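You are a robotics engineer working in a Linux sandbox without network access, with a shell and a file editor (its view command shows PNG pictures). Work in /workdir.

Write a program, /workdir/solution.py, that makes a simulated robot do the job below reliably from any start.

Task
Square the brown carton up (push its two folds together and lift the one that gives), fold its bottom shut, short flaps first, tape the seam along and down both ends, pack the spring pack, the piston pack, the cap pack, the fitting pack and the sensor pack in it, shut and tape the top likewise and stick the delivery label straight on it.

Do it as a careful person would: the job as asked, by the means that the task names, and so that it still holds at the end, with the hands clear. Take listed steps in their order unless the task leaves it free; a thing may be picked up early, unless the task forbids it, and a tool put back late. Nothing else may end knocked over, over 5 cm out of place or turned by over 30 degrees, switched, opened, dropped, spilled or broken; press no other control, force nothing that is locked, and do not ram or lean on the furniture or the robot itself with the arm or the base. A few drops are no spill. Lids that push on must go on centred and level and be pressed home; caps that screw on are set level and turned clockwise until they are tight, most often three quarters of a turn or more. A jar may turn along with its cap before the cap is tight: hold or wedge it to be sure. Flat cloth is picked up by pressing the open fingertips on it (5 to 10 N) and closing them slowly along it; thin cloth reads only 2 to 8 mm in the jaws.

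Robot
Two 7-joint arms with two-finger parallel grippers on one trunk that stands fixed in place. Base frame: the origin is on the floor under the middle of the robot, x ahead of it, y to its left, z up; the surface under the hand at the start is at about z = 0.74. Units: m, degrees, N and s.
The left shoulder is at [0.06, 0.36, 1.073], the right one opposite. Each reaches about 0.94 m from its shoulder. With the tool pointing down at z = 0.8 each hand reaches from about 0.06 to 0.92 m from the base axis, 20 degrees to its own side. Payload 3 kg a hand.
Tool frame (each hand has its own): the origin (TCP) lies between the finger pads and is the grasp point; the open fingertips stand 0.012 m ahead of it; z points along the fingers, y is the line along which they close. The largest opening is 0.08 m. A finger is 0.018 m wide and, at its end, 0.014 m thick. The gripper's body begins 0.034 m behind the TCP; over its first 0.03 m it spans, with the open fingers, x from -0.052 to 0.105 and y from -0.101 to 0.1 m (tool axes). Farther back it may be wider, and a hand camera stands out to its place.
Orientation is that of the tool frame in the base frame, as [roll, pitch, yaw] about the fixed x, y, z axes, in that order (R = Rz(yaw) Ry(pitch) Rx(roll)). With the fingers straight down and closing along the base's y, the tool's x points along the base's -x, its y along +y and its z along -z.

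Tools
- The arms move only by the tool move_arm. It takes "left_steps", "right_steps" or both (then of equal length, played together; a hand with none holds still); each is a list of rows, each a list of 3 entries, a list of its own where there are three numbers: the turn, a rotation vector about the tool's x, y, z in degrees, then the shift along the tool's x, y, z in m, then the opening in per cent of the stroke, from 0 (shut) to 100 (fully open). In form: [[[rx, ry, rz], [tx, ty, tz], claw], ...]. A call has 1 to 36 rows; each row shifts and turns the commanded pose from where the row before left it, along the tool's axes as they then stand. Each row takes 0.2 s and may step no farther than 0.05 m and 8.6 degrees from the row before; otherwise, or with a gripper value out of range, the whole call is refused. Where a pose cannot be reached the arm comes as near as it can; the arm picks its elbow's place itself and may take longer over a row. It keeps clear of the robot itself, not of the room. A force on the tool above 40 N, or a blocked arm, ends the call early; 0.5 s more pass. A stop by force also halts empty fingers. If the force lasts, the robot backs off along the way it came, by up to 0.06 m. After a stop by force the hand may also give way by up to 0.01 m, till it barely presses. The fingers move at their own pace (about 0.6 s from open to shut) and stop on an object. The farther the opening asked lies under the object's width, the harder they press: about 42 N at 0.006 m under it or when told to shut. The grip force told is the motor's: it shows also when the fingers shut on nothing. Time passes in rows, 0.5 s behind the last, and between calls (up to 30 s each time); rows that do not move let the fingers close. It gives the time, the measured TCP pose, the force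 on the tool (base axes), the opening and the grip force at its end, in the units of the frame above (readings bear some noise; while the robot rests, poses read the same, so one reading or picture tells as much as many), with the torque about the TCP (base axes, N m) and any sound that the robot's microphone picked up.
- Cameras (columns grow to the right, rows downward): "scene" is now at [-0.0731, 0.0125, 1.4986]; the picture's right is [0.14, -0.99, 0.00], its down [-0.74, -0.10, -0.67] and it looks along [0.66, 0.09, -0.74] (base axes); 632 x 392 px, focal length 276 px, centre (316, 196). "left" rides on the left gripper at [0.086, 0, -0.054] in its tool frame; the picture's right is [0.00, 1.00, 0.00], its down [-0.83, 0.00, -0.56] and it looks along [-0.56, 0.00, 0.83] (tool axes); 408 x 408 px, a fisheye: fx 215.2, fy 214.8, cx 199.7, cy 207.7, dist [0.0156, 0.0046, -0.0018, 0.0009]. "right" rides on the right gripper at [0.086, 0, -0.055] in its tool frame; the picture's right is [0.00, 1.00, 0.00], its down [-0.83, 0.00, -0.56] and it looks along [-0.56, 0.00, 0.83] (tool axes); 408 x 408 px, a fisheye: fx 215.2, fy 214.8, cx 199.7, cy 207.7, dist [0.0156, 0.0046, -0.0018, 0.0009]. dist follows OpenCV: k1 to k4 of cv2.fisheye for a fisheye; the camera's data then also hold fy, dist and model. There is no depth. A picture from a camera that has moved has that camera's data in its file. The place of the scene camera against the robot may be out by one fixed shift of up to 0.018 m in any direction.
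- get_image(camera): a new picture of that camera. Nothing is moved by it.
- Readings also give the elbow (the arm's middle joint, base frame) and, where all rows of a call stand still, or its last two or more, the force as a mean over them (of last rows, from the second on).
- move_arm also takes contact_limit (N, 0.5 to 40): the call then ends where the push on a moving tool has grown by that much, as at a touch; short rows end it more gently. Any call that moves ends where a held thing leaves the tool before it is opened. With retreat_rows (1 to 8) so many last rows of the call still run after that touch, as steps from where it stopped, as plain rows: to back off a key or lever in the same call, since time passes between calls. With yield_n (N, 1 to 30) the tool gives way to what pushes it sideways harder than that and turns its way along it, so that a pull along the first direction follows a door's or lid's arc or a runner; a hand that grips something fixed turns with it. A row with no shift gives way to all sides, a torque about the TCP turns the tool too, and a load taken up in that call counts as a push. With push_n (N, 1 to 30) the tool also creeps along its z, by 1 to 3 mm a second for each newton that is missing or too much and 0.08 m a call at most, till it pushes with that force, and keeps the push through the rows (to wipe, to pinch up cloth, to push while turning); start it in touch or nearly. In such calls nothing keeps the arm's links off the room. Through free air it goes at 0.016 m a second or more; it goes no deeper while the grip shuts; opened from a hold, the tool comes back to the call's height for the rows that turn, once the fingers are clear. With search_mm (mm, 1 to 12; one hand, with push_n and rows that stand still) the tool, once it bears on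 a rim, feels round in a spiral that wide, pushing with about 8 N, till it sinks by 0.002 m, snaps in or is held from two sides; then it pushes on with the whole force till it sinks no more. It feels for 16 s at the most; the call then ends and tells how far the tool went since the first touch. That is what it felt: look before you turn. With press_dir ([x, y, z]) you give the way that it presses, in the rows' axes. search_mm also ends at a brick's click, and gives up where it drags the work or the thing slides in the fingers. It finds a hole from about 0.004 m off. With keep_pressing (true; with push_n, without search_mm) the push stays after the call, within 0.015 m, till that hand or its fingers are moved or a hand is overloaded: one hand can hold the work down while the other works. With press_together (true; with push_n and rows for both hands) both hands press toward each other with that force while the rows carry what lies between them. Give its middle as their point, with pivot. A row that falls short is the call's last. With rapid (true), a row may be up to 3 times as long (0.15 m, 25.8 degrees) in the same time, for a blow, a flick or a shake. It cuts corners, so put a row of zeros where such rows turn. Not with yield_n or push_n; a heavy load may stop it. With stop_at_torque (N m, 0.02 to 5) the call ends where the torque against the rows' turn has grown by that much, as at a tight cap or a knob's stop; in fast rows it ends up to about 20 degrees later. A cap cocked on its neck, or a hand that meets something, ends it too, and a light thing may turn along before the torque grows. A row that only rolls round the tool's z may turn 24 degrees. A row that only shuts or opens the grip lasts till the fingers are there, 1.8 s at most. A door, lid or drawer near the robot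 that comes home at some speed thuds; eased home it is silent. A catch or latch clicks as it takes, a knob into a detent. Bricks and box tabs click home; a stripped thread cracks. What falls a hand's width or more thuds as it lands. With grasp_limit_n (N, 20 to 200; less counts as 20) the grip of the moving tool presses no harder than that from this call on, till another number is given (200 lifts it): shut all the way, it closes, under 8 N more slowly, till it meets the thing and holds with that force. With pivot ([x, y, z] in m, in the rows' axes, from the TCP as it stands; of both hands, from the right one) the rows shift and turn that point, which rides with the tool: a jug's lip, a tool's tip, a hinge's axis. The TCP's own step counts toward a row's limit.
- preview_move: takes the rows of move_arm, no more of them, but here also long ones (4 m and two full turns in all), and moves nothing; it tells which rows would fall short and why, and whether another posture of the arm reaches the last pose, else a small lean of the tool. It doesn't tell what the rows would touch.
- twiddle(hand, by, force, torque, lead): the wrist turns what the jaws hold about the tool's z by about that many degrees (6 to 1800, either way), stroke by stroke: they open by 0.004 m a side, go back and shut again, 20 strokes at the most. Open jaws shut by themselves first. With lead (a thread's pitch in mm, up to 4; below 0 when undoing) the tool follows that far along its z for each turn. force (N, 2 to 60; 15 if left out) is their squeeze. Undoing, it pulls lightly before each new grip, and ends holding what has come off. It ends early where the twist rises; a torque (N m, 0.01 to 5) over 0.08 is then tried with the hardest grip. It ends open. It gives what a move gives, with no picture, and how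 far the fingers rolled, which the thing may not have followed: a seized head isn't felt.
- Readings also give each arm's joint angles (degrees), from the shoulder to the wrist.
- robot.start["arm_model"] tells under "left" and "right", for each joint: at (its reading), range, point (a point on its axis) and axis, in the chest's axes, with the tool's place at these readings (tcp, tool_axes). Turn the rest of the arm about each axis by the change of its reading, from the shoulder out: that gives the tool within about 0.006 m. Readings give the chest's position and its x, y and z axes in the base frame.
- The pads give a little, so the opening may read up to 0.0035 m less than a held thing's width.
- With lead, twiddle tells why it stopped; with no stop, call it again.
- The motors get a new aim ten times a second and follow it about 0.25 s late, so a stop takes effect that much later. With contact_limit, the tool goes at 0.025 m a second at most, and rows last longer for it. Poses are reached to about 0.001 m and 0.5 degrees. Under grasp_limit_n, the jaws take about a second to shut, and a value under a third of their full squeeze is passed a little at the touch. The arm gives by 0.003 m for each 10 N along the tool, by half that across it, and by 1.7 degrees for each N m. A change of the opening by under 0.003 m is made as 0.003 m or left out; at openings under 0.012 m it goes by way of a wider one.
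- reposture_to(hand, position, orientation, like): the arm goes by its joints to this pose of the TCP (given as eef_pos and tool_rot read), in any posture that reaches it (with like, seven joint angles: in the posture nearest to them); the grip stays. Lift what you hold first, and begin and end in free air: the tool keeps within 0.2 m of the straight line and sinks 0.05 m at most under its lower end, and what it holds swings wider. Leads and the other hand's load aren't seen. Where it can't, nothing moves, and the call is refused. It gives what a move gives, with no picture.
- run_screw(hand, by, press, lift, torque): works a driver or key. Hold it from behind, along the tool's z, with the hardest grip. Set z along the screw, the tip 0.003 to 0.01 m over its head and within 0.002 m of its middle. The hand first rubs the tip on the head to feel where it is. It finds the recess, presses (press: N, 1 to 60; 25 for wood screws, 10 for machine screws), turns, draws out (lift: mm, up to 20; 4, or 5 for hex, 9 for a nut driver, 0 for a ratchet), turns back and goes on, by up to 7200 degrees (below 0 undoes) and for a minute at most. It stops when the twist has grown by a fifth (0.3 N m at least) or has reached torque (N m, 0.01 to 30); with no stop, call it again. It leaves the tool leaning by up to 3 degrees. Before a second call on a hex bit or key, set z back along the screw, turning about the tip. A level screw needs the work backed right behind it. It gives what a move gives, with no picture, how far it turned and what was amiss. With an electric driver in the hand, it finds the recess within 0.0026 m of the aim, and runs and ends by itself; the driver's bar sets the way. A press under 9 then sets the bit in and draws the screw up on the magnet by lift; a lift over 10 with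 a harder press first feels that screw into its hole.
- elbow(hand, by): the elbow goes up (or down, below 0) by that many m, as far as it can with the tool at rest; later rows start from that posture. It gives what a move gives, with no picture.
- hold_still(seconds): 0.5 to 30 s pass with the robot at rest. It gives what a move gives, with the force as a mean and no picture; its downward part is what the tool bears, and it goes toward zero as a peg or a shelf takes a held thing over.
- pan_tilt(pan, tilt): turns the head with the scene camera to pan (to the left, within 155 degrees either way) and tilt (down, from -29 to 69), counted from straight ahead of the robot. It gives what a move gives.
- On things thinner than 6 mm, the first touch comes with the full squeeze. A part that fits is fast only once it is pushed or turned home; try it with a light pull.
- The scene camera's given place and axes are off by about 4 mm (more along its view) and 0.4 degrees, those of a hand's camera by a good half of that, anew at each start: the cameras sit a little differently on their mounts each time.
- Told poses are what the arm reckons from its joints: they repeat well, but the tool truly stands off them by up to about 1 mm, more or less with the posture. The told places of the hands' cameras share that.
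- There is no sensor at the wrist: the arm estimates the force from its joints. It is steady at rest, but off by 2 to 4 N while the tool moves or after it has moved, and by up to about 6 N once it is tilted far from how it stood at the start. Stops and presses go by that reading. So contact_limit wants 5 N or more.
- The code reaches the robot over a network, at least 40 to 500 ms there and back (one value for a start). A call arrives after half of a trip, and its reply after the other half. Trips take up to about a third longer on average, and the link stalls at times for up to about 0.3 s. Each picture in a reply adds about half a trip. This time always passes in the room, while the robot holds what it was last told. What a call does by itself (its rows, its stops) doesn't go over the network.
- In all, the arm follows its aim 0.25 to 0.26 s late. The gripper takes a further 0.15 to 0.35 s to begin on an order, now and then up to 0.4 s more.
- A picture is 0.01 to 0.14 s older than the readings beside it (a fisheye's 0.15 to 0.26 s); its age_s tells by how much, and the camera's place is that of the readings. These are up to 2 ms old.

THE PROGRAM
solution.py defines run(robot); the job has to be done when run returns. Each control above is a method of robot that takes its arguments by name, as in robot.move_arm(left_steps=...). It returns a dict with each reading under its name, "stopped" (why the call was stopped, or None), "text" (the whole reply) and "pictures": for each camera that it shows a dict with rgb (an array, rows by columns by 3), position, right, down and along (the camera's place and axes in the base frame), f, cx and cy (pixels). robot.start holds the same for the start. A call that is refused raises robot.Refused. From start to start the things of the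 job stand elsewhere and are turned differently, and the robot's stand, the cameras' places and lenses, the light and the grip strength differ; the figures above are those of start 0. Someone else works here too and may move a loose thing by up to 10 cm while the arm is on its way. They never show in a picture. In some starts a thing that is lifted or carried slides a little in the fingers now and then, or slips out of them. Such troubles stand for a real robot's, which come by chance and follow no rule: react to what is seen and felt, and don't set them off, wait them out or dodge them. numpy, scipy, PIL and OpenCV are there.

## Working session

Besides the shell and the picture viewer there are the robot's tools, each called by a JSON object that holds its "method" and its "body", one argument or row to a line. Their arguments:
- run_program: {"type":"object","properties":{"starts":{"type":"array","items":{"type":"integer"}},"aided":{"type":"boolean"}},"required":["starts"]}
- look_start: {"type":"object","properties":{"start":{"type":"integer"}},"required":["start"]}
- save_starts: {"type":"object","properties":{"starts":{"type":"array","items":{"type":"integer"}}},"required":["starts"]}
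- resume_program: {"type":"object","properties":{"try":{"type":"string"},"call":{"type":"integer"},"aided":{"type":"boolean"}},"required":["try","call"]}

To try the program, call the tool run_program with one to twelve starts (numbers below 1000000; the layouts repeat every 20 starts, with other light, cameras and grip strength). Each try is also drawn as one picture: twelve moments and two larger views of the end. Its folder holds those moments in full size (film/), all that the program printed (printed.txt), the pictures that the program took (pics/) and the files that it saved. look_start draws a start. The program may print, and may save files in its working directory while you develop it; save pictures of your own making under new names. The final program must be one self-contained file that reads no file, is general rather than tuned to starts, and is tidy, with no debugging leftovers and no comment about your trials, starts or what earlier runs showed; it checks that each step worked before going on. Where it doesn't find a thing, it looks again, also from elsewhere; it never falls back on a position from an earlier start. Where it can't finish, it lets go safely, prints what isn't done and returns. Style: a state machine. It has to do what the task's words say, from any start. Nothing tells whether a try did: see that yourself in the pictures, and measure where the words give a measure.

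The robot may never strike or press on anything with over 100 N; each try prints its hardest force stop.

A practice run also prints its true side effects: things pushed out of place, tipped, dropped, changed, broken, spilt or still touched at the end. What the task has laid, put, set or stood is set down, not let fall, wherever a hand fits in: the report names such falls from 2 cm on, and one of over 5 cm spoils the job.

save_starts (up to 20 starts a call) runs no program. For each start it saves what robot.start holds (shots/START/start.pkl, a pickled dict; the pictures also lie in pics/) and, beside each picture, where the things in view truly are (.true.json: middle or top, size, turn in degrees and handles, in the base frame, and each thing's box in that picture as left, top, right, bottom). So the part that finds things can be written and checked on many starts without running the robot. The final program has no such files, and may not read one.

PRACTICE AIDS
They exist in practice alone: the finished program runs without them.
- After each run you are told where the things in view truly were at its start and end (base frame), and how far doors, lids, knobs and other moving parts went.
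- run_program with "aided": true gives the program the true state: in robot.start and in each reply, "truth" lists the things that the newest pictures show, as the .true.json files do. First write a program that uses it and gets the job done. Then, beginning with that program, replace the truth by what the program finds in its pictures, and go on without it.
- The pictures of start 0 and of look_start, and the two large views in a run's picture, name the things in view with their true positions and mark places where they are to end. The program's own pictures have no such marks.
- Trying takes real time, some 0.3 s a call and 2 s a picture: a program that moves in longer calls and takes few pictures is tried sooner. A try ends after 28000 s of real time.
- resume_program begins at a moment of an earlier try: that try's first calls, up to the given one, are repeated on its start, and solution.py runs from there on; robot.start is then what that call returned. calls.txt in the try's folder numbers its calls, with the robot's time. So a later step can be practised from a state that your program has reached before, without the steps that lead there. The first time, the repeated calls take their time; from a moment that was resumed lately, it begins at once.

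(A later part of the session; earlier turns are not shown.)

```bash
cd /workdir; sed -n 303,445p src/50_job.py
```

```text
            slid = wall.shifted(-wall.left * np.interp(angle, [120, 133], [0, 0.025]))
            return fold_nest(slid, angle, 0.003, np.interp(angle, [95, 120], [-0.008, -0.002]), np.interp(angle, [110, 133], [15, 9]))
        arms.lead("right", *map(bent, sweep(90, 133, 3)))
        arms.lead("right", bent(133).shifted(0.1 * Z - 0.08 * wall.left), step=0.01)
        self.expect_lying(wall.shifted(-0.025 * wall.left), 73)
        return self.align

    def stand(self):
        """Lifts the open sleeve by a bottom flap and stands it up, bottom uppermost."""
        wall, skew, arms, goal = self.wall, self.skew, self.arms, self.scene.work
        grip = hoist_pose(wall, skew)
        self.go_alone("left", grip.backed(0.05))
        arms.lead("left", grip, step=0.02)
        arms.grip(["left"], CARD, 0.002, 60)
        self.carrying = ("left",)
        standing = hanging_pose(goal, skew)
        way = [Pose(grip.at + (standing.at - grip.at) * angle / 90, turn(wall.left, angle) @ grip.axes)
               .at_height(TABLE + 0.24 * sin(angle) + 0.16 * cos(angle) + 0.045) for angle in range(0, 91, 15)]
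        arms.lead("left", *way, standing.shifted(0.045 * Z), standing.shifted(0.02 * Z), step=0.025)
        arms.lead("left", standing, step=0.005)
        arms.jaws(["left"], 0.04)
        self.carrying = ()
        self.box = Standing(goal, False, skew)
        return self.splay

    def splay(self):
        """Holds the carton square by its long flaps and bends these out of the short ones' way."""
        self.see_box()
        box, arms, goal = self.box, self.arms, self.scene.work

        def pinch(side, angle, spot=goal, skew=90.0, lift=0.0):
            return pinch_pose(spot, box.upright, side, angle, skew, lift)

        def bend(first, last):
            arms.lead_both(lambda side: [pinch(side, angle, lift=np.interp(-angle, [42, 80], [0, 0.08]) * box.upright)
                                         for angle in sweep(first, last, 5)])
        first = {1: min(box.left, 0), -1: min(box.right, 0)}
        self.go_both(lambda side: pinch(side, first[side], box.spot, box.skew).opened(0.05).backed(0.045))
        if arms.lead_both(lambda side: [pinch(side, first[side], box.spot, box.skew)], contact_limit=12):
            raise Trouble("the fingers met the edge of a long flap")
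        arms.grip(HANDS, CARD, 0.002, 60)
        self.carrying = HANDS
        arms.lead_both(lambda side: [pinch(side, first[side], spot, box.skew + (90 - box.skew) * k / 4)
                                     for k, spot in enumerate(spots_between(box.spot, goal, 4), 1)], step=0.01)
        if not box.upright or not box.is_splayed():
            bend(max(first.values()), -90)
            if not box.upright:
                arms.wait(8)
            bend(-90, -42)
            first = {1: -42, -1: -42}
        arms.jaws(HANDS, 0.03)
        self.carrying = ()
        arms.lead_both(lambda side: [pinch(side, first[side]).backed(0.06)])
        self.expect_box(spot=goal, skew=90, left=first[1], right=first[-1])
        return self.inspect

    def inspect(self):
        """Looks at the open carton and names what it needs next."""
        self.see_box()
        box, goal = self.box, self.scene.work
        if abs(box.skew - 90) > 6 or not box.is_splayed() or box.spot.distance(goal) > 0.025 or abs(box.spot.yaw - goal.yaw) > 6:
            return self.splay
        self.finished(1)
        if box.upright and self.scene.packs:
            return self.pack
        return self.crease if min(box.near, box.far) < 30 else self.shut

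    # -- states: shutting and taping

    def crease(self):
        """Presses on a short flap's edge, which keeps the carton from sliding, and draws it inward."""
        box, upright = self.box.spot, self.box.upright
        end, first = (1, self.box.far) if self.box.far < 30 else (-1, self.box.near)
        first *= first > 10
        edge = short_flap_pose(box, upright, end, first)
        self.go_alone("right", edge.shifted(0.02 * Z))
        depth = self.press("right", edge).at[2] - edge.at[2] - 0.001
        way = [short_flap_pose(box, upright, end, angle, depth + np.interp(angle, [10, 40], [0, 0.003]))
               for angle in (first, *sweep(first, 92, 5))]
        if self.arms.lead("right", *way, contact_limit=25):
            raise Trouble("the fingers slipped off the short flap")
        way = [short_flap_pose(box, upright, end, angle, 0.002) for angle in sweep(92, 44, 8)]
        self.arms.lead("right", *way, way[-1].shifted(0.03 * Z), step=0.02)
        self.expect_box(**{"far" if end > 0 else "near": 44})
        return self.inspect

    def shut(self):
        """Holds the short flaps down and folds the long ones over them."""
        box, upright, arms = self.box.spot, self.box.upright, self.arms

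        def long_flap(side, angles, standoff=0.0):
            return [long_flap_pose(box, upright, side, angle, standoff) for angle in angles]
        under = {side: long_flap(side, [angle], 0.018)[0] for side, angle in ((1, self.box.left), (-1, self.box.right))}
        self.go_both(lambda side: under[1].shifted(0.05 * box.left) if side > 0 else short_flaps_hold(box, upright, 0.11))
        arms.move({"left": [under[1]], "right": [short_flaps_hold(box, upright, 0.06)]})
        arms.lead("right", short_flaps_hold(box, upright, 0.001), step=0.006)
        arms.bear_down("right", 0.011, 0.0055)
        arms.lead("left", *long_flap(1, sweep(self.box.left, 69, 6)), step=0.012)
        arms.lead("right", short_flaps_hold(box, upright, 0.006).backed(0.01), short_flaps_hold(box, upright, 0.002).backed(0.09),
                  step=0.02)
        arms.lead("left", *long_flap(1, sweep(69, 90, 7)), step=0.012)
        if arms.force("left")[2] < 4:
            raise Trouble("the left flap got away")
        outside = under[-1].shifted(-0.05 * box.left)
        arms.lead("right", outside.at_height(arms.aims["right"].at[2] + 0.03), outside, under[-1])
        arms.lead("right", *long_flap(-1, sweep(self.box.right, 90, 7)), step=0.012)
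        arms.wait(2)
        arms.lead_both(lambda side: long_flap(side, sweep(90, 35, 10)) + long_flap(side, [30], 0.02), step=0.02)
        self.see_box(left=40, right=40, near=86, far=86)
        if min(self.box.left, self.box.right) < 20:
            raise Trouble("a long flap did not stay folded")
        self.finished(5 if upright else 2)
        return self.tape

    def slide_box(self, goal):
        """Slides and turns the box between both hands."""
        for _ in range(3):
            now, upright = self.box.spot, self.box.upright
            if now.distance(goal) < 0.012 and abs(now.yaw - goal.yaw) < 4:
                return
            self.arms.swing_out()
            self.go_both(lambda side: hug_pose(now, upright, side, 0.012))
            self.arms.lead_both(lambda side: [hug_pose(spot, upright, side, -0.003) for spot in [now, *spots_between(now, goal, 8)]]
                                + [hug_pose(goal, upright, side, 0.012)], step=0.01)
            self.see_box(spot=goal)
        raise Trouble("the box did not slide to its place")

    def see_gun(self):
        """Looks for the gun at its place and all round; returns its spot and which side is up."""
        home, views = self.scene.gun, []
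        for offset in ((0, 0, 0.17), (-0.03, -0.03, 0.33), (0.12, 0.03, 0.3), (0.03, 0.25, 0.34)):
            self.go("right", gun_grasp(home).opened(0.05).shifted(vec(*offset)))
            views += self.arms.look("right")
            gun, side = find_gun(views, home)
            if gun and (side < 0 or gun.distance(home) > 0.04):
                self.go("right", within_reach("right", Pose(gun.point(-0.05, 0, 0.28), DOWN)))
                views += self.arms.look("right")
                gun, side = find_gun(views, gun)
            if gun:
                return gun, side
        raise Trouble("the tape gun was not found")

    def take_handle(self, pose, force):
```

```bash
cd /workdir; cat src/40_scene.py
```

```text
# ---------------------------------------------------------------- planning

SHOULDER = {hand: vec(0.06, 0.36 * SIDE[hand], 1.073) for hand in HANDS}
WRIST, ARM_REACH = 0.207, 0.795         # wrist behind the TCP, and its reach from the shoulder
PUSHES = (((-0.031, 0.02), (-0.042, 0.007)), ((0.012, 0.007), (-0.029, 0.007)),
          ((0.015, 0.012), (0.0, 0.012), (0.016, 0.012), (0.016, 0.0035)))     # the first packs' ways, as (along, floor)


@functools.lru_cache
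def hand_points(opening):
    """Points along the edges of all parts of a hand, in the tool's axes."""
    faces = hand_faces(Pose(vec(0, 0, 0), np.eye(3)), list(HAND_PARTS) + finger_parts(opening)).reshape(-1, 6, 4, 3)
    edges = [np.linspace(a, b, 2 + int(np.linalg.norm(b - a) / 0.02))
             for face in faces[:, :4].reshape(-1, 4, 3) for a, b in zip(face, np.roll(face, 1, 0))]
    return np.unique(np.vstack(edges).round(4), axis=0)


def clearance(points, blocks):
    return min((block.clearance(points) for block in blocks), default=1.0)


def hand_clearance(pose, blocks):
    opening = OPEN if pose.opening is None else round(pose.opening, 3)
    return clearance(hand_points(opening) @ pose.axes.T + pose.at, blocks)


def stretch_margin(hand, pose):
    """How far the wrist stays inside the arm's reach."""
    return ARM_REACH - np.linalg.norm(pose.backed(WRIST).at - SHOULDER[hand])


def within_reach(hand, pose):
    return pose.shifted(min(0, stretch_margin(hand, pose) - 0.015) * X)


def reach_margin(hand, pose):
    """Likewise, but none if the wrist would have to turn too far."""
    wrist = pose.backed(WRIST).at - SHOULDER[hand]
    twist = swing_twist(hand, pose.axes)[3] - math.degrees(math.atan2(wrist[1], wrist[0]))
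    return stretch_margin(hand, pose) if abs(twist - TWIST_MIDDLE[hand]) < 155 else -1.0


def safest(options, margins, cost, enough):
    """Of the options whose margins all suffice the cheapest, else the one that lacks least."""
    best, best_margin = None, -math.inf
    for option in sorted(options, key=cost):
        margin = enough
        for value in margins(option):
            margin = min(margin, value)
            if margin <= best_margin:
                break
        else:
            best, best_margin = option, margin
            if margin >= enough:
                break
    return best, best_margin


def spots(xs, ys, yaws):
    return [Spot(*values) for values in itertools.product(xs, ys, yaws)]


def spots_between(first, last, count):
    return [Spot(*values) for values in np.linspace(first, last, count + 1)[1:]]


def intrudes(pack, zones):
    return any(zone.gap(pack.block()) < 0 for zone in zones)


def grasp_margins(pose, blocks):
    yield reach_margin("left", pose)
    yield hand_clearance(pose, blocks)


def grasps(pack, blocks, for_packing):
    """The ways in which the left hand can take a pack, as (turn, tilt), the best first."""
    turns = (0, 180) if for_packing or pack.length > 0.065 else (0, 90, 180, 270)
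    tilts = (PACKING_TILT,) if for_packing else (0, PACKING_TILT, 40, -20)
    costs = {}
    for turned, tilt in itertools.product(turns, tilts):
        pose = pack_grasp(pack, turned, tilt)
        margin = min(grasp_margins(pose, blocks))
        if margin > 0.003:
            twist = swing_twist("left", pose.axes)[3]
            costs[turned, tilt] = max(0.0, 0.008 - margin), abs(tilt - 10) + 30 * (turned % 180 > 0) + abs(twist) / 10
    return sorted(costs, key=costs.get)


def packing_way(box, pack, packed):
    """Where a held pack goes among the packed ones, as (along, left, floor) in turn; or None.

    The hand only fits in near the middle, so the first three packs push each other
    toward the near end, and the last two go on top of them.
    """
    def margins(station):
        lying = landed(box, pack, *station)
        yield WALL - 2 * CARD - lying.top
        yield hand_clearance(packing_pose(box, pack, *station).opened(pack.width + 0.009), [other.block() for other in packed])
        yield min((other.block().gap(lying.block()) for other in packed if other.top > lying.floor + 0.004), default=1.0)
        if lying.floor > 2 * CARD:
            yield max(-other.block().clearance(lying.spot.point()[None]) - 0.012 for other in packed if other.top == lying.floor)

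    def cost(station):
        lying = landed(box, pack, *station)
        return lying.floor + min((other.spot.distance(lying.spot) for other in packed if other.top == lying.floor), default=0.0)
    if len(packed) < len(PUSHES):
        way = [(along, -0.012, floor) for along, floor in PUSHES[len(packed)]]
        if min(margins((*way[0][:2], 2 * CARD))) > -0.006:
            return way
    floors = [2 * CARD] + [other.top for other in packed]
    options = itertools.product(np.arange(-0.042, 0.016, 0.003), (-0.012, -0.02, -0.03, -0.004), floors)
    station, margin = safest(options, margins, cost, -0.003)
    return [station] if margin > -0.006 else None


class Scene:
    """Where the things on the table were last seen, and where there is room to work."""

    def __init__(self):
        self.area = self.leaflet = self.label = None
        self.gun = None                                     # where it belongs
        self.packs = {pack.name: pack for pack in PACKS}    # those not yet packed, in their order
        self.upset = set()                                  # those that may lie on another face
        self.carton = None                                  # its spot and its faces
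        self.opening = self.work = self.taping = None       # where the carton is to be for each task

    def survey(self, views):
        """Finds all things and plans the work; True if they are all there."""
        area = table_area(views)
        self.leaflet, flat = find_leaflet(views, area), find_flat(views)
        if not self.leaflet or not flat:
            return False
        along, left, _ = np.moveaxis(self.leaflet.local(ground(0)), -1, 0)
        self.area = area * ((along < 0) | (abs(left) > 0.7 * LEAFLET_WIDTH))
        self.carton = flat, flat_block(flat).faces()
        self.gun = find_gun(views, self.gun)[0]
        self.label = find_label(views, self.area, self.label)
        if not self.gun or not self.label:
            return False
        self.opening, self.work, self.taping = self.opening_spot(), self.work_spot(), self.taping_spot()
        self.find_packs(views, self.packs)
        return True

    def masked(self, views, pack):
        """The views without all that might be taken for the pack."""
        solids = [block.faces() for block in self.fixtures()]
        if bounds(*self.carton).height[1] > 2 * FLAT[2]:
            solids.append(self.carton[1])
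        if pack.colour == WHITE:
            solids += [other.block().faces() for other in self.packs.values() if other.spot and other.name != pack.name]
        views = [copy.copy(view) for view in views]
        for view in views:
            view.hide(np.vstack(solids))
        return views

    def pack_area(self):
        return cv2.erode(self.area, np.ones((5, 5))) * (np.hypot(GROUND_X[:, None], GROUND_Y) < 1.0)

    def find_packs(self, views, names):
        """Looks for the named packs on the table and returns the names of those it finds."""
        found = []
        for name in sorted(names, key=lambda n: self.packs[n].colour == WHITE):
            pack = self.packs[name]
            pack = find_pack(self.masked(views, pack), pack.ways_to_lie() if name in self.upset else [pack], self.pack_area())
            if pack and self.table_margin(pack.spot.point()[None]) > 0:
                self.packs[name] = pack
                found.append(name)
        return found

    def close_looks(self, views, pack):
        """Poses from which the left hand has a close look at the places where the pack may be."""
        patches = layers(self.masked(views, pack), lambda view: view.pack(pack.colour, False))
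        for x, y in pack_places(patches, pack, self.pack_area()):
            poses = [within_reach("left", Pose(vec(x, y, TABLE + height), DOWN, OPEN)) for height in (0.16, 0.2, 0.25, 0.32)]
            yield safest(poses, lambda pose: [hand_clearance(pose, self.obstacles())], lambda pose: pose.at[2], 0.03)[0]

    def table_margin(self, points):
        """How far the points stay inside the table's usable part."""
        return read_plan(cv2.distanceTransform(self.area.astype(np.uint8), cv2.DIST_L2, 3) * CELL, points).min()

    def feeder_blocks(self):
        return [feeder_block(self.label), label_block(self.label, FEEDER[2])]

    def fixtures(self):
        """What has to stay in its place."""
        return self.feeder_blocks() + list(gun_blocks(self.gun)) + leaflet_blocks(self.leaflet)

    def clutter(self):
        """What might be taken for card."""
        return [pack.block() for pack in self.packs.values() if pack.spot and pack.colour[0] > 0] + list(gun_blocks(self.gun))

    def obstacles(self, but=None):
        if not self.work:
            return []
        packs = [pack.block() for pack in self.packs.values() if pack.spot and pack.name != but]
        return packs + [bounds(*self.carton)] + self.fixtures()

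    def opening_spot(self):
        """Where the flat carton has room to be opened."""
        fixtures, now = self.fixtures(), self.carton[0]

        def margins(flat):
            wall = wall_spot(flat)
            yield self.table_margin(wall.point()[None]) - 0.07
            yield reach_margin("left", fold_stop(wall, 2))
            for pose in (fold_nest(wall, 10, -0.015, 0.006), fold_stop(wall, 88, 0.01), fold_push(wall, 2, -0.008)):
                yield hand_clearance(pose, fixtures) + 0.004
            yield min(flat_block(flat).gap(block) for block in fixtures)
            yield clearance(edge_points(lying_faces(wall, 122)).reshape(-1, 3), fixtures)
        options = spots(np.arange(0.56, 0.72, 0.01), np.arange(-0.36, -0.04, 0.005), (0, -8, 8))
        return safest(options, margins, lambda s: abs(s.x - 0.59) + abs(s.y - now.y) + 0.003 * abs(s.yaw), 0.015)[0]

    def work_spot(self):
        """Where the standing carton is folded, turned over and packed."""
        fixtures = self.fixtures()

        def margins(box):
            yield self.table_margin(box.point()[None]) - 0.085
            yield stretch_margin("left", packing_pose(box, PACKS[0], -0.042, -0.015, 0.007)) - 0.02
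            for side in (1, -1):
                for pose in (squeeze_pose(box.point(0.045, 0, 0.092), box, side, 0, 0.015),
                             squeeze_pose(box.point(-0.045, 0, 0.165), box, side, -180, 0.015),
                             squeeze_pose(box.point(0.05, 0, 0.168), box, side, -90, 0.015),
                             long_flap_pose(box, True, side, -42, 0.02), short_flap_pose(box, True, side, 0)):
                    yield hand_clearance(pose, fixtures) + 0.005
            yield clearance(Standing(box, True, left=-45, right=-45).faces().reshape(-1, 3), fixtures) - 0.02
        options = spots(np.arange(0.55, 0.67, 0.01), np.arange(-0.3, -0.04, 0.01), (0,))
        return safest(options, margins, lambda s: s.distance(Spot(0.58, -0.18, 0)), 0.01)[0]

    def taping_spot(self):
        """Where the gun gets at both ends; the nearer the robot, the more the box has to turn."""
        fixtures = self.fixtures()

        def margins(box):
            yield self.table_margin(box.point(-0.078)[None]) - 0.01
            yield clearance(Standing(box, True, 90, 90, 90, 90, 90).faces().reshape(-1, 3), fixtures) - 0.03
            far = roller_pose(box, True, 0.145, -0.055, 8)
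            yield stretch_margin("right", far)
            yield hand_clearance(far, leaflet_blocks(self.leaflet)) + 0.005
            yield clearance(box.point(0.245, 0, 0.145)[None], fixtures) + 0.005
        options = [Spot(x, y, np.interp(x, [0.53, 0.65], [28, 16]))
                   for x in np.arange(0.53, 0.66, 0.01) for y in np.arange(-0.26, -0.1, 0.01)]
        return safest(options, margins, lambda s: s.distance(Spot(0.6, -0.2, 0)), 0.015)[0]

    def work_zones(self):
        """The room that the carton and the hands at work on it will take up, the open box's last."""
        way = [flat_block(spot) for spot in spots_between(self.carton[0], self.opening, 3)]
        return way + [Block(self.opening, (-0.135, 0.135), (-0.25, 0.255), (0, 0.001)),
                      Block(self.taping, (-0.17, 0.19), span(0.23), (0, 0.001)),
                      Block(self.work, (-0.17, 0.19), span(0.28), (0, 0.2))]

    def packable(self, pack, box_zone, moved=None):
        """Whether the pack can be taken when its turn comes, maybe with another one moved."""
        packs = {**self.packs, **({moved.name: moved} if moved else {})}
        later = list(packs.values())[list(packs).index(pack.name) + 1:]
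        return bool(grasps(pack, [other.block() for other in later] + [box_zone] + self.fixtures(), True))

    def in_the_way(self, pack, zones):
        return intrudes(pack, zones) or not self.packable(pack, zones[-1])

    def staging(self, pack, zones, picky):
        """A grasp, and the pack at a free place outside the zones; or None.

        If picky, the place leaves the hand room to pack this pack and the others.
        """
        now, blocks = pack.spot, self.obstacles(pack.name)
        ways = grasps(pack, blocks, False)
        ready = [other for other in self.packs.values() if other != pack and not self.in_the_way(other, zones)]

        def setting_down(moved):
            return safest(ways, lambda way: grasp_margins(pack_grasp(moved, *way), blocks), ways.index, 0.008)

        def margins(moved):
            block = moved.block()
            yield min(zone.gap(block) for zone in zones[-4:])
            yield min(other.gap(block) for other in blocks + zones[:-4]) - 0.015
            yield self.table_margin(block.rim()) - 0.01
            for other in ([moved] + ready) * picky:
                yield 1.0 if self.packable(other, zones[-1], moved) else -1.0
            yield setting_down(moved)[1]
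        if not ways:
            return None
        places = [s for s in spots(np.arange(0.38, 0.86, 0.02), np.arange(-0.05, 0.5, 0.02), (0,))
                  if clearance(s.point()[None], zones + blocks) > 0.03 and self.table_margin(s.point()[None]) > 0.035]
        options = [pack.at(s._replace(yaw=now.yaw + turned)) for s in places for turned in range(-180, 180, 30)]
        moved, margin = safest(options, margins, lambda p: p.spot.distance(now) + abs(p.spot.yaw - now.yaw) / 1500, 0.008)
        return (setting_down(moved)[0], moved) if margin > 0.003 else None

    def drag(self, pack):
        """The hand, the pose and the shift that draw a hemmed-in pack into the open, or None."""
        blocks = self.obstacles(pack.name)

        def has_room(shift):
            block, halfway = pack.shifted(shift).block(), pack.shifted(shift / 2).block()
            return (self.table_margin(block.rim()) > 0.01 and min(other.gap(block) for other in blocks) > -0.003
                    and min(other.gap(halfway) for other in blocks if other.height[0] < 0.05) > -0.008)

        def margins(option):
            hand, pose, shift = option
            for share in (0, 1, 0.5):
                yield reach_margin(hand, pose.shifted(share * shift)) + 0.004
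                yield hand_clearance(pose.shifted(share * shift), blocks)
        costs = {}
        for shift in (length * heading(way) for length in (0.035, 0.06, 0.09, 0.12) for way in range(60, 301, 20)):
            if has_room(shift):
                freed = grasps(pack.shifted(shift), blocks, False)
                if freed or shift[0] < -0.03:
                    costs[tuple(shift)] = shift[0] + 1.2 * np.linalg.norm(shift) + (not freed)
        touches = [(hand, drag_pose(pack, *angles)) for hand in HANDS
                   for angles in itertools.product(range(0, 360, 20), (90, -90), (10, 17))]
        options = [(hand, pose, vec(*shift)) for hand, pose in touches
                   if min(margins((hand, pose, vec(0, 0, 0)))) > 0.002 for shift in costs]
        option, margin = safest(options, margins, lambda o: costs[tuple(o[2])], 0.008)
        return option if margin > 0.002 else None

    def gun_in_place(self, gun, side):
        return side > 0 and gun.distance(self.gun) < 0.03 and abs(wrap(gun.yaw - self.gun.yaw)) < 15

    def gun_margins(self, pose):
        """How well the right hand gets to a pose at the gun, between the wall and the other things."""
        edge = GROUND_Y[self.area.any(0)].min()
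        wall = Block(Spot(0.5, edge, 0), span(2), (-1, -0.01), (0, 1))
        yield reach_margin("right", pose)
        yield reach_margin("right", pose.at_height(1.07))
        yield hand_clearance(pose, [wall, bounds(*self.carton)] + leaflet_blocks(self.leaflet))

    def gun_end(self, gun, side):
        """Which way the camera points to take the gun by its end, and the margin for that."""
        return safest((-1, 1), lambda toward: self.gun_margins(gun_end_grasp(gun, side, toward)), lambda t: 0, 0.02)

    def gun_drag(self, gun, side):
        """The pose and the shift that draw the gun into the open."""
        def margins(shift):
            yield self.table_margin(gun.point(0.02)[None] + shift) - 0.05
            yield self.gun_end(gun.shifted(shift), side)[1]
        shifts = [self.gun.point() + vec(x, y, 0) - gun.point() for x in (-0.08, -0.04, 0, 0.04) for y in (-0.12, -0.06, 0, 0.06)]
        shift = safest(shifts, margins, np.linalg.norm, 0.04)[0]
        poses = [gun_press(gun, side, azimuth) for azimuth in range(0, 360, 30)]
        pose, margin = safest(poses, lambda p: (*self.gun_margins(p), *self.gun_margins(p.shifted(shift))),
                              lambda p: p.axes[0, 0], 0.02)
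        if margin < 0:
            raise Trouble("the hand cannot get at the tape gun")
        return pose, shift

    def route(self, hand, start, goal, load=0.0):
        """Up, across over all that stands on the table, and down; a load hangs so far below.

        Low down near its shoulder a hand is in line with its forearm, so it rises to turn there.
        """
        blocks = self.obstacles()
        near = min(np.linalg.norm((pose.at - SHOULDER[hand])[:2]) for pose in (start, goal)) < 0.46
        lowest = 0.98 if near and deviation(start, goal)[1] > 30 else min(start.at[2], goal.at[2], 1.16)
        for height in np.arange(lowest, 1.17, 0.02):
            way = [pose.at_height(max(height, pose.at[2])) for pose in (start, goal)]
            poses = between(hand, *way, 16)
            below = np.array([p.at + 0.05 * heading(a) - load * Z for p in poses for a in range(0, 360, 45)])
            if min(hand_clearance(p, blocks) for p in poses) > 0.015 and (not load or clearance(below, blocks) > 0.01):
                break
        return way + [goal]
```

```bash
cd /workdir; cat src/00_base.py src/20_poses.py
```

```text
"""Erects a carton, tapes its bottom, packs it, tapes its top and labels it.

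The job is a state machine (class Job). Each state looks with the hand cameras,
acts, checks the result and names the next state. Units: m, degrees, N.
"""
import collections
import copy
import functools
import itertools
import math
from typing import NamedTuple

import cv2
import numpy as np
from scipy.spatial.transform import Rotation

# ---------------------------------------------------------------- geometry

X, Y, Z = np.eye(3)
HANDS = ("left", "right")
SIDE = {"left": 1, "right": -1}


def vec(*numbers):
    return np.array(numbers, float)


def unit(v):
    return v / np.linalg.norm(v)


def sin(degrees):
    return math.sin(math.radians(degrees))


def cos(degrees):
    return math.cos(math.radians(degrees))


def wrap(degrees, period=360):
    return (degrees + period / 2) % period - period / 2


def heading(yaw):
    return vec(cos(yaw), sin(yaw), 0)


def turn(axis, degrees):
    return Rotation.from_rotvec(axis * degrees, degrees=True).as_matrix()


def aim(fingers, camera):
    """Tool axes with the fingers along one direction and the camera toward another."""
    z = unit(fingers)
    x = unit(camera - z * (camera @ z))
    return np.column_stack([x, np.cross(z, x), z])


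def leaning(toward, degrees):
    """The direction straight down, leant toward a level direction."""
    return -Z * cos(degrees) + toward * sin(degrees)


def sweep(first, last, step):
    """Evenly spaced values after the first, up to and including the last."""
    return np.linspace(first, last, 1 + max(1, math.ceil(abs(last - first) / step)))[1:]


class Pose(NamedTuple):
    """Where a tool is to be; an opening of None leaves the jaws as they are."""
    at: np.ndarray
    axes: np.ndarray
    opening: float = None

    def shifted(self, by):
        return self._replace(at=self.at + by)

    def backed(self, by):
        return self.shifted(-by * self.axes[:, 2])

    def at_height(self, z):
        return self.shifted((z - self.at[2]) * Z)

    def opened(self, opening):
        return self._replace(opening=opening)


def placing(tool_point, at, axes, opening=None):
    """The pose that brings a point of the tool to a place."""
    return Pose(at - axes @ tool_point, axes, opening)


class Spot(NamedTuple):
    """Where a thing stands on the table and which way its long axis points."""
    x: float
    y: float
    yaw: float

    @property
    def along(self):
        return heading(self.yaw)

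    @property
    def left(self):
        return heading(self.yaw + 90)

    def point(self, along=0.0, left=0.0, height=0.0):
        return vec(self.x, self.y, TABLE + height) + along * self.along + left * self.left

    def local(self, points):
        return (points - self.point()) @ np.column_stack([self.along, self.left, Z])

    def shifted(self, by):
        return Spot(self.x + by[0], self.y + by[1], self.yaw)

    def distance(self, other):
        return math.hypot(self.x - other.x, self.y - other.y)


class Block(NamedTuple):
    """An upright box, given by its ranges in the axes of a spot."""
    spot: Spot
    along: tuple
    left: tuple
    height: tuple

    def faces(self):
        corners = np.array([self.spot.point(*c) for c in itertools.product(self.along, self.left, self.height)])
        return corners[[[0, 1, 3, 2], [4, 5, 7, 6], [0, 1, 5, 4], [2, 3, 7, 6], [0, 2, 6, 4], [1, 3, 7, 5]]]

    def rim(self, height=None):
        """Points all round the block's top."""
        top = self.faces()[5]
        points = np.vstack([np.linspace(a, b, 2 + int(np.linalg.norm(b - a) / 0.01))
                            for a, b in zip(top, np.roll(top, 1, 0))])
        return points if height is None else points * vec(1, 1, 0) + (TABLE + height) * Z

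    def clearance(self, points):
        """Distance of the nearest point from the room that the block and its shadow take up."""
        low = vec(self.along[0], self.left[0], -1)
        high = vec(self.along[1], self.left[1], self.height[1])
        local = self.spot.local(points)
        return np.maximum(low - local, local - high).max(-1).min()

    def gap(self, other):
        """Distance between the footprints of two blocks; below zero, how far they overlap."""
        def apart(block, corners):
            low, high = np.transpose([block.along, block.left])
            local = block.spot.local(corners)[:, :2]
            return max(*(low - local.max(0)), *(local.min(0) - high))
        return max(apart(self, other.faces()[5]), apart(other, self.faces()[5]))


def span(size):
    return -size / 2, size / 2


# ------------------------------------------------- measures of the things

TABLE = 0.74
CARD = 0.0035
LENGTH, WIDTH, WALL, FLAP = 0.24, 0.16, 0.101, 0.08
SLEEVE = WALL + 2 * FLAP
HINGE = {True: 0.1035, False: 0.182}    # upper long creases over the table: upright or bottom up
SHORT_DROP = 0.004                      # the short flaps' creases lie this much lower
FLAT, FLAT_SKEW = (0.401, SLEEVE, 0.008), 2
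FEEDER = (0.118, 0.12, 0.075)
LABEL_PANEL, LABEL_WIDTH = 0.038, 0.076
FEEDER_EDGE = -0.033                    # the edge that the label overhangs, from the label's middle
LEAFLET_WIDTH = 0.43


class Pack(NamedTuple):
    """A pack's measures as it lies, its spot if that is known, and the height of what it lies on."""
    name: str
    length: float
    width: float
    height: float
    colour: tuple
    spot: Spot = None
    floor: float = 0.0

    @property
    def top(self):
        return self.floor + self.height

    def at(self, spot):
        return self._replace(spot=spot)

    def shifted(self, by):
        return self.at(self.spot.shifted(by))

    def block(self):
        return Block(self.spot, span(self.length), span(self.width), (self.floor, self.top))

    def ways_to_lie(self):
        a, b, c = sorted(self[1:4], reverse=True)
        return [Pack(self.name, *size, *self[4:]) for size in ((a, b, c), (a, c, b), (b, c, a))]


# Colours are (warmth, greenness): log ratios of the channels, counted from the table's.
CARD_COLOUR, RED, WHITE = (0.335, 0.02), (0.75, -0.48), (-0.14, -0.02)
PACKS = (Pack("spring pack", 0.060, 0.045, 0.032, (1.2, 0.45)),
         Pack("piston pack", 0.070, 0.050, 0.030, (-0.85, -0.04)),
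         Pack("cap pack", 0.090, 0.046, 0.042, WHITE),
         Pack("fitting pack", 0.055, 0.042, 0.030, (-0.45, 0.42)),
         Pack("sensor pack", 0.050, 0.040, 0.036, (1.2, -0.02)))


# Ranges in the tool's axes: body, cable block, camera and its bracket, flange, wrist.
HAND_PARTS = (((-0.019, 0.019), (-0.101, 0.101), (-0.1, -0.034)),
              ((-0.052, -0.028), (-0.017, 0.017), (-0.078, -0.042)),
              ((0.078, 0.107), (-0.014, 0.014), (-0.077, -0.047)),
              ((0.02, 0.08), (-0.008, 0.008), (-0.09, -0.07)),
              ((-0.04, 0.04), (-0.04, 0.04), (-0.16, -0.105)),
              ((-0.047, 0.047), (-0.047, 0.047), (-0.26, -0.16)))


def finger_parts(opening):
    return [part for s in (1, -1) for part in (
        ((-0.009, 0.009), (s * opening / 2, s * (opening / 2 + 0.014)), (-0.02, 0.0125)),
        ((-0.01, 0.01), (s * opening / 2, s * (opening / 2 + 0.026)), (-0.04, -0.012)))]


def hand_faces(pose, parts):
    faces = np.vstack([Block(Spot(0, 0, 0), *part).faces() for part in parts]) - TABLE * Z
    return faces @ pose.axes.T + pose.at


def flat_block(spot):
    """The flat carton; its spot points from the bottom flaps to the top flaps."""
    return Block(spot, span(FLAT[1]), span(FLAT[0]), (0, FLAT[2]))


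def feeder_block(label):
    """The feeder under a label, whose spot points from its free end to its far end."""
    return Block(label, (FEEDER_EDGE, FEEDER_EDGE + FEEDER[0]), span(FEEDER[1]), (0, FEEDER[2]))


def label_block(spot, height):
    return Block(spot, span(3 * LABEL_PANEL), span(LABEL_WIDTH), (height - 0.0005, height))


def leaflet_blocks(foot):
    """The leaflet leans back from the middle of its foot; steps stand in for its slope."""
    return [Block(foot, (0.37 * low, 0.2), span(LEAFLET_WIDTH), (0, low + 0.03)) for low in np.arange(0, 0.26, 0.03)]


def gun_blocks(spot):
    """Handle, roll and head of the lying tape gun; its spot points from handle to head."""
    return (Block(spot, (-0.1535, -0.022), (-0.027, -0.005), (0.014, 0.044)),
            Block(spot, (-0.016, 0.09), (-0.043, 0.063), (0, 0.058)),
            Block(spot, (0.09, 0.155), (-0.063, -0.015), (0, 0.058)))


def disc_faces(ring):
    """Fills a ring of twelve points."""
    return [[ring[i], ring[i + 1], ring[10 - i], ring[11 - i]] for i in range(5)]


def gun_faces(spot, side=1):
    """The gun's red parts, its handle and its roll's hub; flipped (side -1), its plate hides much of them."""
    if side > 0:
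        ring = [spot.point(0.034 + 0.0355 * cos(a), 0.01 + 0.0355 * sin(a), 0.057) for a in range(0, 360, 30)]
        handle = gun_blocks(spot)[0].faces()
    else:
        ring = [spot.point(0.034 + 0.0355 * cos(a), -0.01 - 0.0355 * sin(a), 0.052) for a in np.linspace(20, 160, 12)]
        handle = Block(spot, (-0.1535, -0.045), (0.005, 0.027), (0.011, 0.041)).faces()
        handle[..., 2] += 0.07 * spot.local(handle)[..., 0]
    return np.vstack([handle, disc_faces(ring)])


def edgewise_gun_faces(spot, side):
    """Handle and roll of the gun when it stands on its edge, its plate to the left (1) or right (-1)."""
    lying = Spot(0, 0, 0)
    low, high = ([lying.point(0.036 + 0.053 * cos(a), 0.01 + 0.053 * sin(a), height) for a in range(0, 360, 30)]
                 for height in (0.005, 0.053))
    rim = [[low[i - 1], low[i], high[i], high[i - 1]] for i in range(12)]
    faces = np.vstack([gun_blocks(lying)[0].faces(), rim, disc_faces(low), disc_faces(high)]) - lying.point(0, 0, 0.029)
    pitch, height = (6.7, 0.045) if side > 0 else (20.6, 0.049)
    return faces @ (turn(Z, spot.yaw) @ turn(Y, -pitch) @ turn(X, 90 * side)).T + spot.point(0, 0, height)


def lying_faces(spot, skew):
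    """The open sleeve on its front wall, the side walls at the skew angle to it."""
    rise = -spot.left * WIDTH * cos(skew) + Z * (WIDTH * sin(skew) + CARD)
    low = [spot.point(0, s * (LENGTH / 2 + CARD), 0.001) for s in (1, -1)]
    corners = [low[0], low[1], low[1] + rise, low[0] + rise]
    half = spot.along * SLEEVE / 2
    return np.array([[a - half, a + half, b + half, b - half] for a, b in zip(corners, corners[1:] + corners[:1])])


class Standing(NamedTuple):
    """The standing carton; flap angles count from vertical (0) inward to shut (90)."""
    spot: Spot
    upright: bool
    skew: float = 90.0
    left: float = 0.0
    right: float = 0.0
    near: float = 0.0
    far: float = 0.0

    def is_splayed(self):
        return max(self.left, self.right) < -25

    def faces(self):
        spot = self.spot
        across = (WIDTH / 2 + CARD) * (spot.along * cos(self.skew) + spot.left * sin(self.skew))
        half = (LENGTH / 2 + CARD) * spot.along
        corners = [spot.point() + a * half + b * across for a, b in ((-1, 1), (1, 1), (1, -1), (-1, -1))]
        faces = [corners] if self.upright else []
        for k, angle in enumerate((self.left, self.far, self.right, self.near)):
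            a, b = corners[k], corners[(k + 1) % 4]
            edge = unit(b - a)
            crease = Z * (HINGE[self.upright] + CARD * max(0, sin(angle)) - SHORT_DROP * (k % 2))
            flap = FLAP * (Z * cos(angle) + vec(edge[1], -edge[0], 0) * sin(angle))
            first, last = a + crease + CARD * edge, b + crease - CARD * edge
            faces += [[a, b, b + crease, a + crease], [first, last, last + flap, first + flap]]
        return np.array(faces)


def bounds(spot, faces):
    """The block, in the axes of a spot, that holds all the faces."""
    local = spot.local(faces.reshape(-1, 3))
    return Block(spot, *zip(local.min(0), local.max(0)))


# ------------------------------------------------------------- hand poses
#
# "box" is the spot of the standing carton, "upright" tells whether its top is up, and a side
# is 1 (left) or -1 (right). "wall" is the spot of the wall that the lying carton rests on.

TIP, HALF_FINGER = 0.0125, 0.009        # fingertip ahead of the TCP, half a finger's width
OPEN = 0.08
GRASP_DEPTH, PACKING_TILT = 0.003, 22   # tilted so, the hand's camera clears the box's wall
DOWN = aim(-Z, -X)
GUN_TILT = 17                           # the gun's handle then rests against the camera
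GUN_GRIP = (-0.037, -0.016, 0.027)      # on the handle, in the lying gun's axes
ROLLER = vec(-0.1795, -0.034, -0.002)   # from the grip, in the axes of a hand square to the gun


def watching(target, azimuth, lean=30, distance=0.3):
    """An open hand that points at a target from a compass direction, its camera on the low side."""
    return Pose(target, aim(leaning(-heading(azimuth), lean), heading(azimuth)), OPEN).backed(distance)


def park_pose(box, side):
    return watching(box.point(0, 0, 0.11), box.yaw + side * 130, 25, 0.32)


def end_views(box, upright):
    """From these the right hand sees the near and the far end of the seam."""
    return (watching(box.point(-0.1, 0, HINGE[upright]), box.yaw - 160, 15, 0.18),
            watching(box.point(0.135, 0, HINGE[upright]), box.yaw - 25, 10, 0.13))


def aside_pose(side):
    return Pose(vec(0.5, 0.38 * side - 0.12, 1.1), DOWN, OPEN)


def flat_press(flat, rise):
    return Pose(flat.point(0, 0, FLAT[2] + rise), aim(-Z, -flat.along), OPEN).backed(TIP)


def wall_spot(flat):
    return flat.shifted(flat.left * WIDTH / 2)


def flat_spot(wall):
    return wall.shifted(-wall.left * WIDTH / 2)


def ridge(wall, skew):
    """The fold that rises as the carton opens."""
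    return wall.point(0, -LENGTH / 2 - WIDTH * cos(skew) - CARD * sin(skew), 2 * CARD + WIDTH * sin(skew))


def fold_stop(wall, skew, standoff=0.0):
    """Fingers against the fold that stays down; they yield as the wall beside them rises."""
    room = max(0.0, 0.036 - 0.055 * cos(skew) / sin(skew))
    at = wall.point(0, LENGTH / 2 + 0.001 + CARD * sin(skew) + room + standoff, 0.0015)
    return placing(vec(-HALF_FINGER, 0, 0.012), at, aim(-Z, wall.left), 0.045)


def fold_push(wall, skew, depth):
    """Fingers that push the rising fold toward the other and lift it by friction."""
    at = ridge(wall, skew) + wall.left * depth - 0.009 * Z
    return placing(vec(-HALF_FINGER, 0, 0.012), at, aim(-Z, -wall.left), 0.045)


def fold_nest(wall, skew, push, gap, roll=15):
    """One finger behind the raised fold, the other over the upper wall."""
    depth = OPEN * sin(roll) - gap
    out = max(-(depth - CARD * (1 + cos(skew))) * sin(roll) / cos(roll), -depth * cos(skew) / sin(skew))
    at = ridge(wall, skew) + wall.left * (push - out) - depth * Z
    return placing(vec(0, -OPEN / 2, TIP), at, aim(leaning(wall.left, roll), -wall.along), OPEN)


def hoist_pose(wall, skew):
    """Jaws over the near edge of the lying sleeve's upper flap."""
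    at = wall.point(0.022 - SLEEVE / 2, -WIDTH * cos(skew), WIDTH * sin(skew) + 1.5 * CARD)
    return Pose(at, aim(wall.along, wall.left), 0.045)


def hanging_pose(box, skew):
    """The same grip once the sleeve hangs from that flap, now its left one."""
    at = box.point(WIDTH / 2 * cos(skew), WIDTH / 2 * sin(skew) + CARD / 2, SLEEVE - 0.022)
    return Pose(at, aim(-Z, -box.along))


def pinch_pose(box, upright, side, angle=0.0, skew=90.0, lift=0.0):
    """Jaws over the edge of a long flap; the two hands are staggered to clear each other."""
    crease = box.point(side * (0.034 + WIDTH / 2 * cos(skew)), side * WIDTH / 2 * sin(skew), HINGE[upright] + lift)
    up = Z * cos(angle) - side * box.left * sin(angle)
    face = side * box.left * cos(angle) + Z * sin(angle)
    return Pose(crease + 0.06 * up + CARD / 2 * face, aim(-up, -box.along))


def flap_pose(crease, inward, angle, axes, radius, standoff):
    """Open fingertips on the outer face of a flap."""
    face = -inward * cos(angle) + Z * sin(angle)
    tips = crease + radius * (inward * sin(angle) + Z * cos(angle))
    tips = tips + (CARD + standoff + HALF_FINGER * abs(axes[:, 0] @ face)) * face
    return Pose(tips, axes, OPEN).backed(TIP)


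def short_flap_pose(box, upright, end, angle, rise=0.0):
    """Both fingertips on the edge of the near (-1) or the far (1) short flap."""
    radius = np.interp(angle, [40, 90], [FLAP, FLAP - 0.008])
    edge = box.point(end * (LENGTH / 2 - radius * sin(angle) + CARD / 2 * cos(angle)), 0,
                     HINGE[upright] - SHORT_DROP + FLAP * cos(angle) + CARD * sin(angle) + rise)
    return Pose(edge, aim(-Z, -box.along), OPEN).backed(TIP)


def long_flap_pose(box, upright, side, angle, standoff=0.0):
    inward = -side * box.left
    crease = box.point(-side * 0.045, side * WIDTH / 2, HINGE[upright])
    return flap_pose(crease, inward, angle, aim(leaning(inward, 47), box.left), 0.048, standoff)


def short_flaps_hold(box, upright, rise):
    """The shut fingers between the short flaps, the edge of the hand's body on both."""
    edge = box.point(0, -0.022, HINGE[upright] + rise)
    return placing(vec(-0.019, 0, -0.034), edge, aim(leaning(box.left, 48), box.left), 0.0)


def hug_pose(box, upright, side, gap):
    """The sides of the open fingertips against the upper edge of a long wall."""
    at = box.point(0, side * (WIDTH / 2 + CARD + gap), HINGE[upright] - 0.009)
    return placing(vec(-HALF_FINGER, 0, TIP), at, aim(-Z, side * box.left), OPEN)


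def seam_hold(box, upright, rise):
    """One fingertip on each long flap, at the near end."""
    at = box.point(-0.078, 0, HINGE[upright] + CARD + rise)
    opening = np.interp(rise, [0.012, 0.055], [0.055, OPEN])
    return placing(vec(HALF_FINGER, 0, TIP), at, aim(leaning(box.along, 20), -box.along), opening)


def edge_hold(box, upright, rise):
    """Both fingertips on the shut left flap, clear of the seam."""
    crease = box.point(0.02, WIDTH / 2, HINGE[upright])
    return flap_pose(crease, -box.left, 90, aim(leaning(-box.left, 35), box.left), 0.025, rise)


def gun_grasp(gun):
    return Pose(gun.point(*GUN_GRIP), aim(-Z, -gun.along) @ turn(Y, -GUN_TILT))


def gun_end_grasp(gun, side, toward):
    """Jaws on the end of the handle, the camera toward the head (1) or away from it (-1)."""
    return Pose(gun.point(-0.135, -0.016 * side, 0.029 if side > 0 else 0.018), aim(-Z, toward * gun.along), 0.045)


def gun_press(gun, side, azimuth):
    """Shut fingertips on the middle of the roll."""
    return Pose(gun.point(0.037, 0.01 * side, 0.056), aim(-Z, heading(azimuth)), 0.0).backed(TIP)


def skimming(pose):
    """The pose at the height at which the held gun just clears the table."""
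    lying = gun_grasp(Spot(0, 0, 0))
    corners = (np.vstack([block.rim(h) for block in gun_blocks(Spot(0, 0, 0)) for h in block.height]) - lying.at) @ lying.axes
    return pose.at_height(TABLE + 0.025 - (corners @ pose.axes[2]).min())


def gun_axes(box, lean):
    """The axes of a hand square to the gun, whose head points down and leans to the far end."""
    head = leaning(box.along, lean)
    return np.column_stack([-head, np.cross(box.left, -head), box.left])


def roller_pose(box, upright, along, rise, lean, slack=0.0):
    """The gun with its roller's axis so far along the seam and so high over the shut flaps.

    By the slack, the roller stands farther out of the hand than it should.
    """
    axes = gun_axes(box, lean)
    return Pose(box.point(along, 0, HINGE[upright] + CARD + rise) - axes @ (ROLLER - slack * X), axes @ turn(Y, -GUN_TILT))


def squeeze_pose(middle, box, side, roll, gap):
    """Open fingertips on a long wall; roll turns the camera from up (0) over near (-90) to down."""
    tilt = np.interp(roll, [-180, -90, -30, 0], [-8, 0, 0, 10])
    axes = aim(-side * box.left, Z * cos(roll) + box.along * sin(roll)) @ turn(Y, -tilt)
    reach = TIP * cos(tilt) + HALF_FINGER * abs(sin(tilt))
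    return Pose(middle + side * box.left * (WIDTH / 2 + CARD + gap + reach), axes, OPEN)


def gripped_size(pack, turned):
    return pack.length if turned % 180 else pack.width


def pack_grasp(pack, turned, tilt):
    """Jaws on a pack's upper edge; turned by 0 or 180 they take it across its width."""
    camera = heading(pack.spot.yaw + turned)
    return Pose(pack.spot.point(0, 0, pack.height - GRASP_DEPTH), aim(leaning(camera, tilt), camera),
                min(OPEN, gripped_size(pack, turned) + 0.018))


def drag_pose(pack, azimuth, camera, roll):
    """One open fingertip on a pack's top; the other one hangs beside it, clear of the table."""
    roll = min(roll, math.degrees(math.asin((pack.height - 0.008) / 0.091)))
    axes = aim(leaning(heading(azimuth), roll), heading(azimuth + camera))
    return placing(vec(0, math.copysign(OPEN / 2, axes[2, 1]), TIP), pack.spot.point(0, 0, pack.height), axes, OPEN)


def packing_pitch(along):
    """To get to the near end of the box, the fingers have to point there."""
    return np.interp(along, [-0.042, -0.029, -0.015], [28, 18, 0])


def packing_pose(box, pack, along, left, floor):
    """A held pack just over a floor in the box."""
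    pitch = packing_pitch(along)
    axes = turn(box.left, pitch) @ aim(leaning(-box.left, PACKING_TILT), -box.left)
    rise = 0.003 + (pack.height - GRASP_DEPTH) * cos(pitch) + pack.width / 2 * sin(pitch)
    return Pose(box.point(along, left, floor + rise), axes)


def landed(box, pack, along, left, floor):
    """How the pack lies once it is let go there."""
    x, y, _ = box.point(along - np.interp(packing_pitch(along), [0, 18], [0, 0.012]), left)
    return pack._replace(spot=Spot(x, y, box.yaw + 90), floor=floor)


def inspecting_pose(box):
    return Pose(box.point(0, 0.03, 0.25), aim(leaning(-box.left, PACKING_TILT), -box.left), OPEN)


def label_spot(box):
    """The label belongs lengthwise on one half of the top."""
    return box.shifted(-0.036 * box.left)


def label_jaw(label, height, forward, up, slope, opening):
    """The lower fingertip at a place counted from the label's first fold; the fingers slope down."""
    axes = aim(leaning(label.along, 90 - slope), label.left)
    at = label.point(forward - LABEL_PANEL / 2, 0, height + up)
    return placing(vec(0, math.copysign(opening / 2, -axes[2, 1]), TIP), at, axes, opening)


def label_press(label, height, along, lean):
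    """Two fingertips side by side on the label, the hand leaning toward its far right corner."""
    outward = heading(label.yaw - 30)
    return placing(vec(HALF_FINGER, 0, TIP), label.point(along, 0, height), aim(leaning(-outward, lean), outward), 0.012)
```

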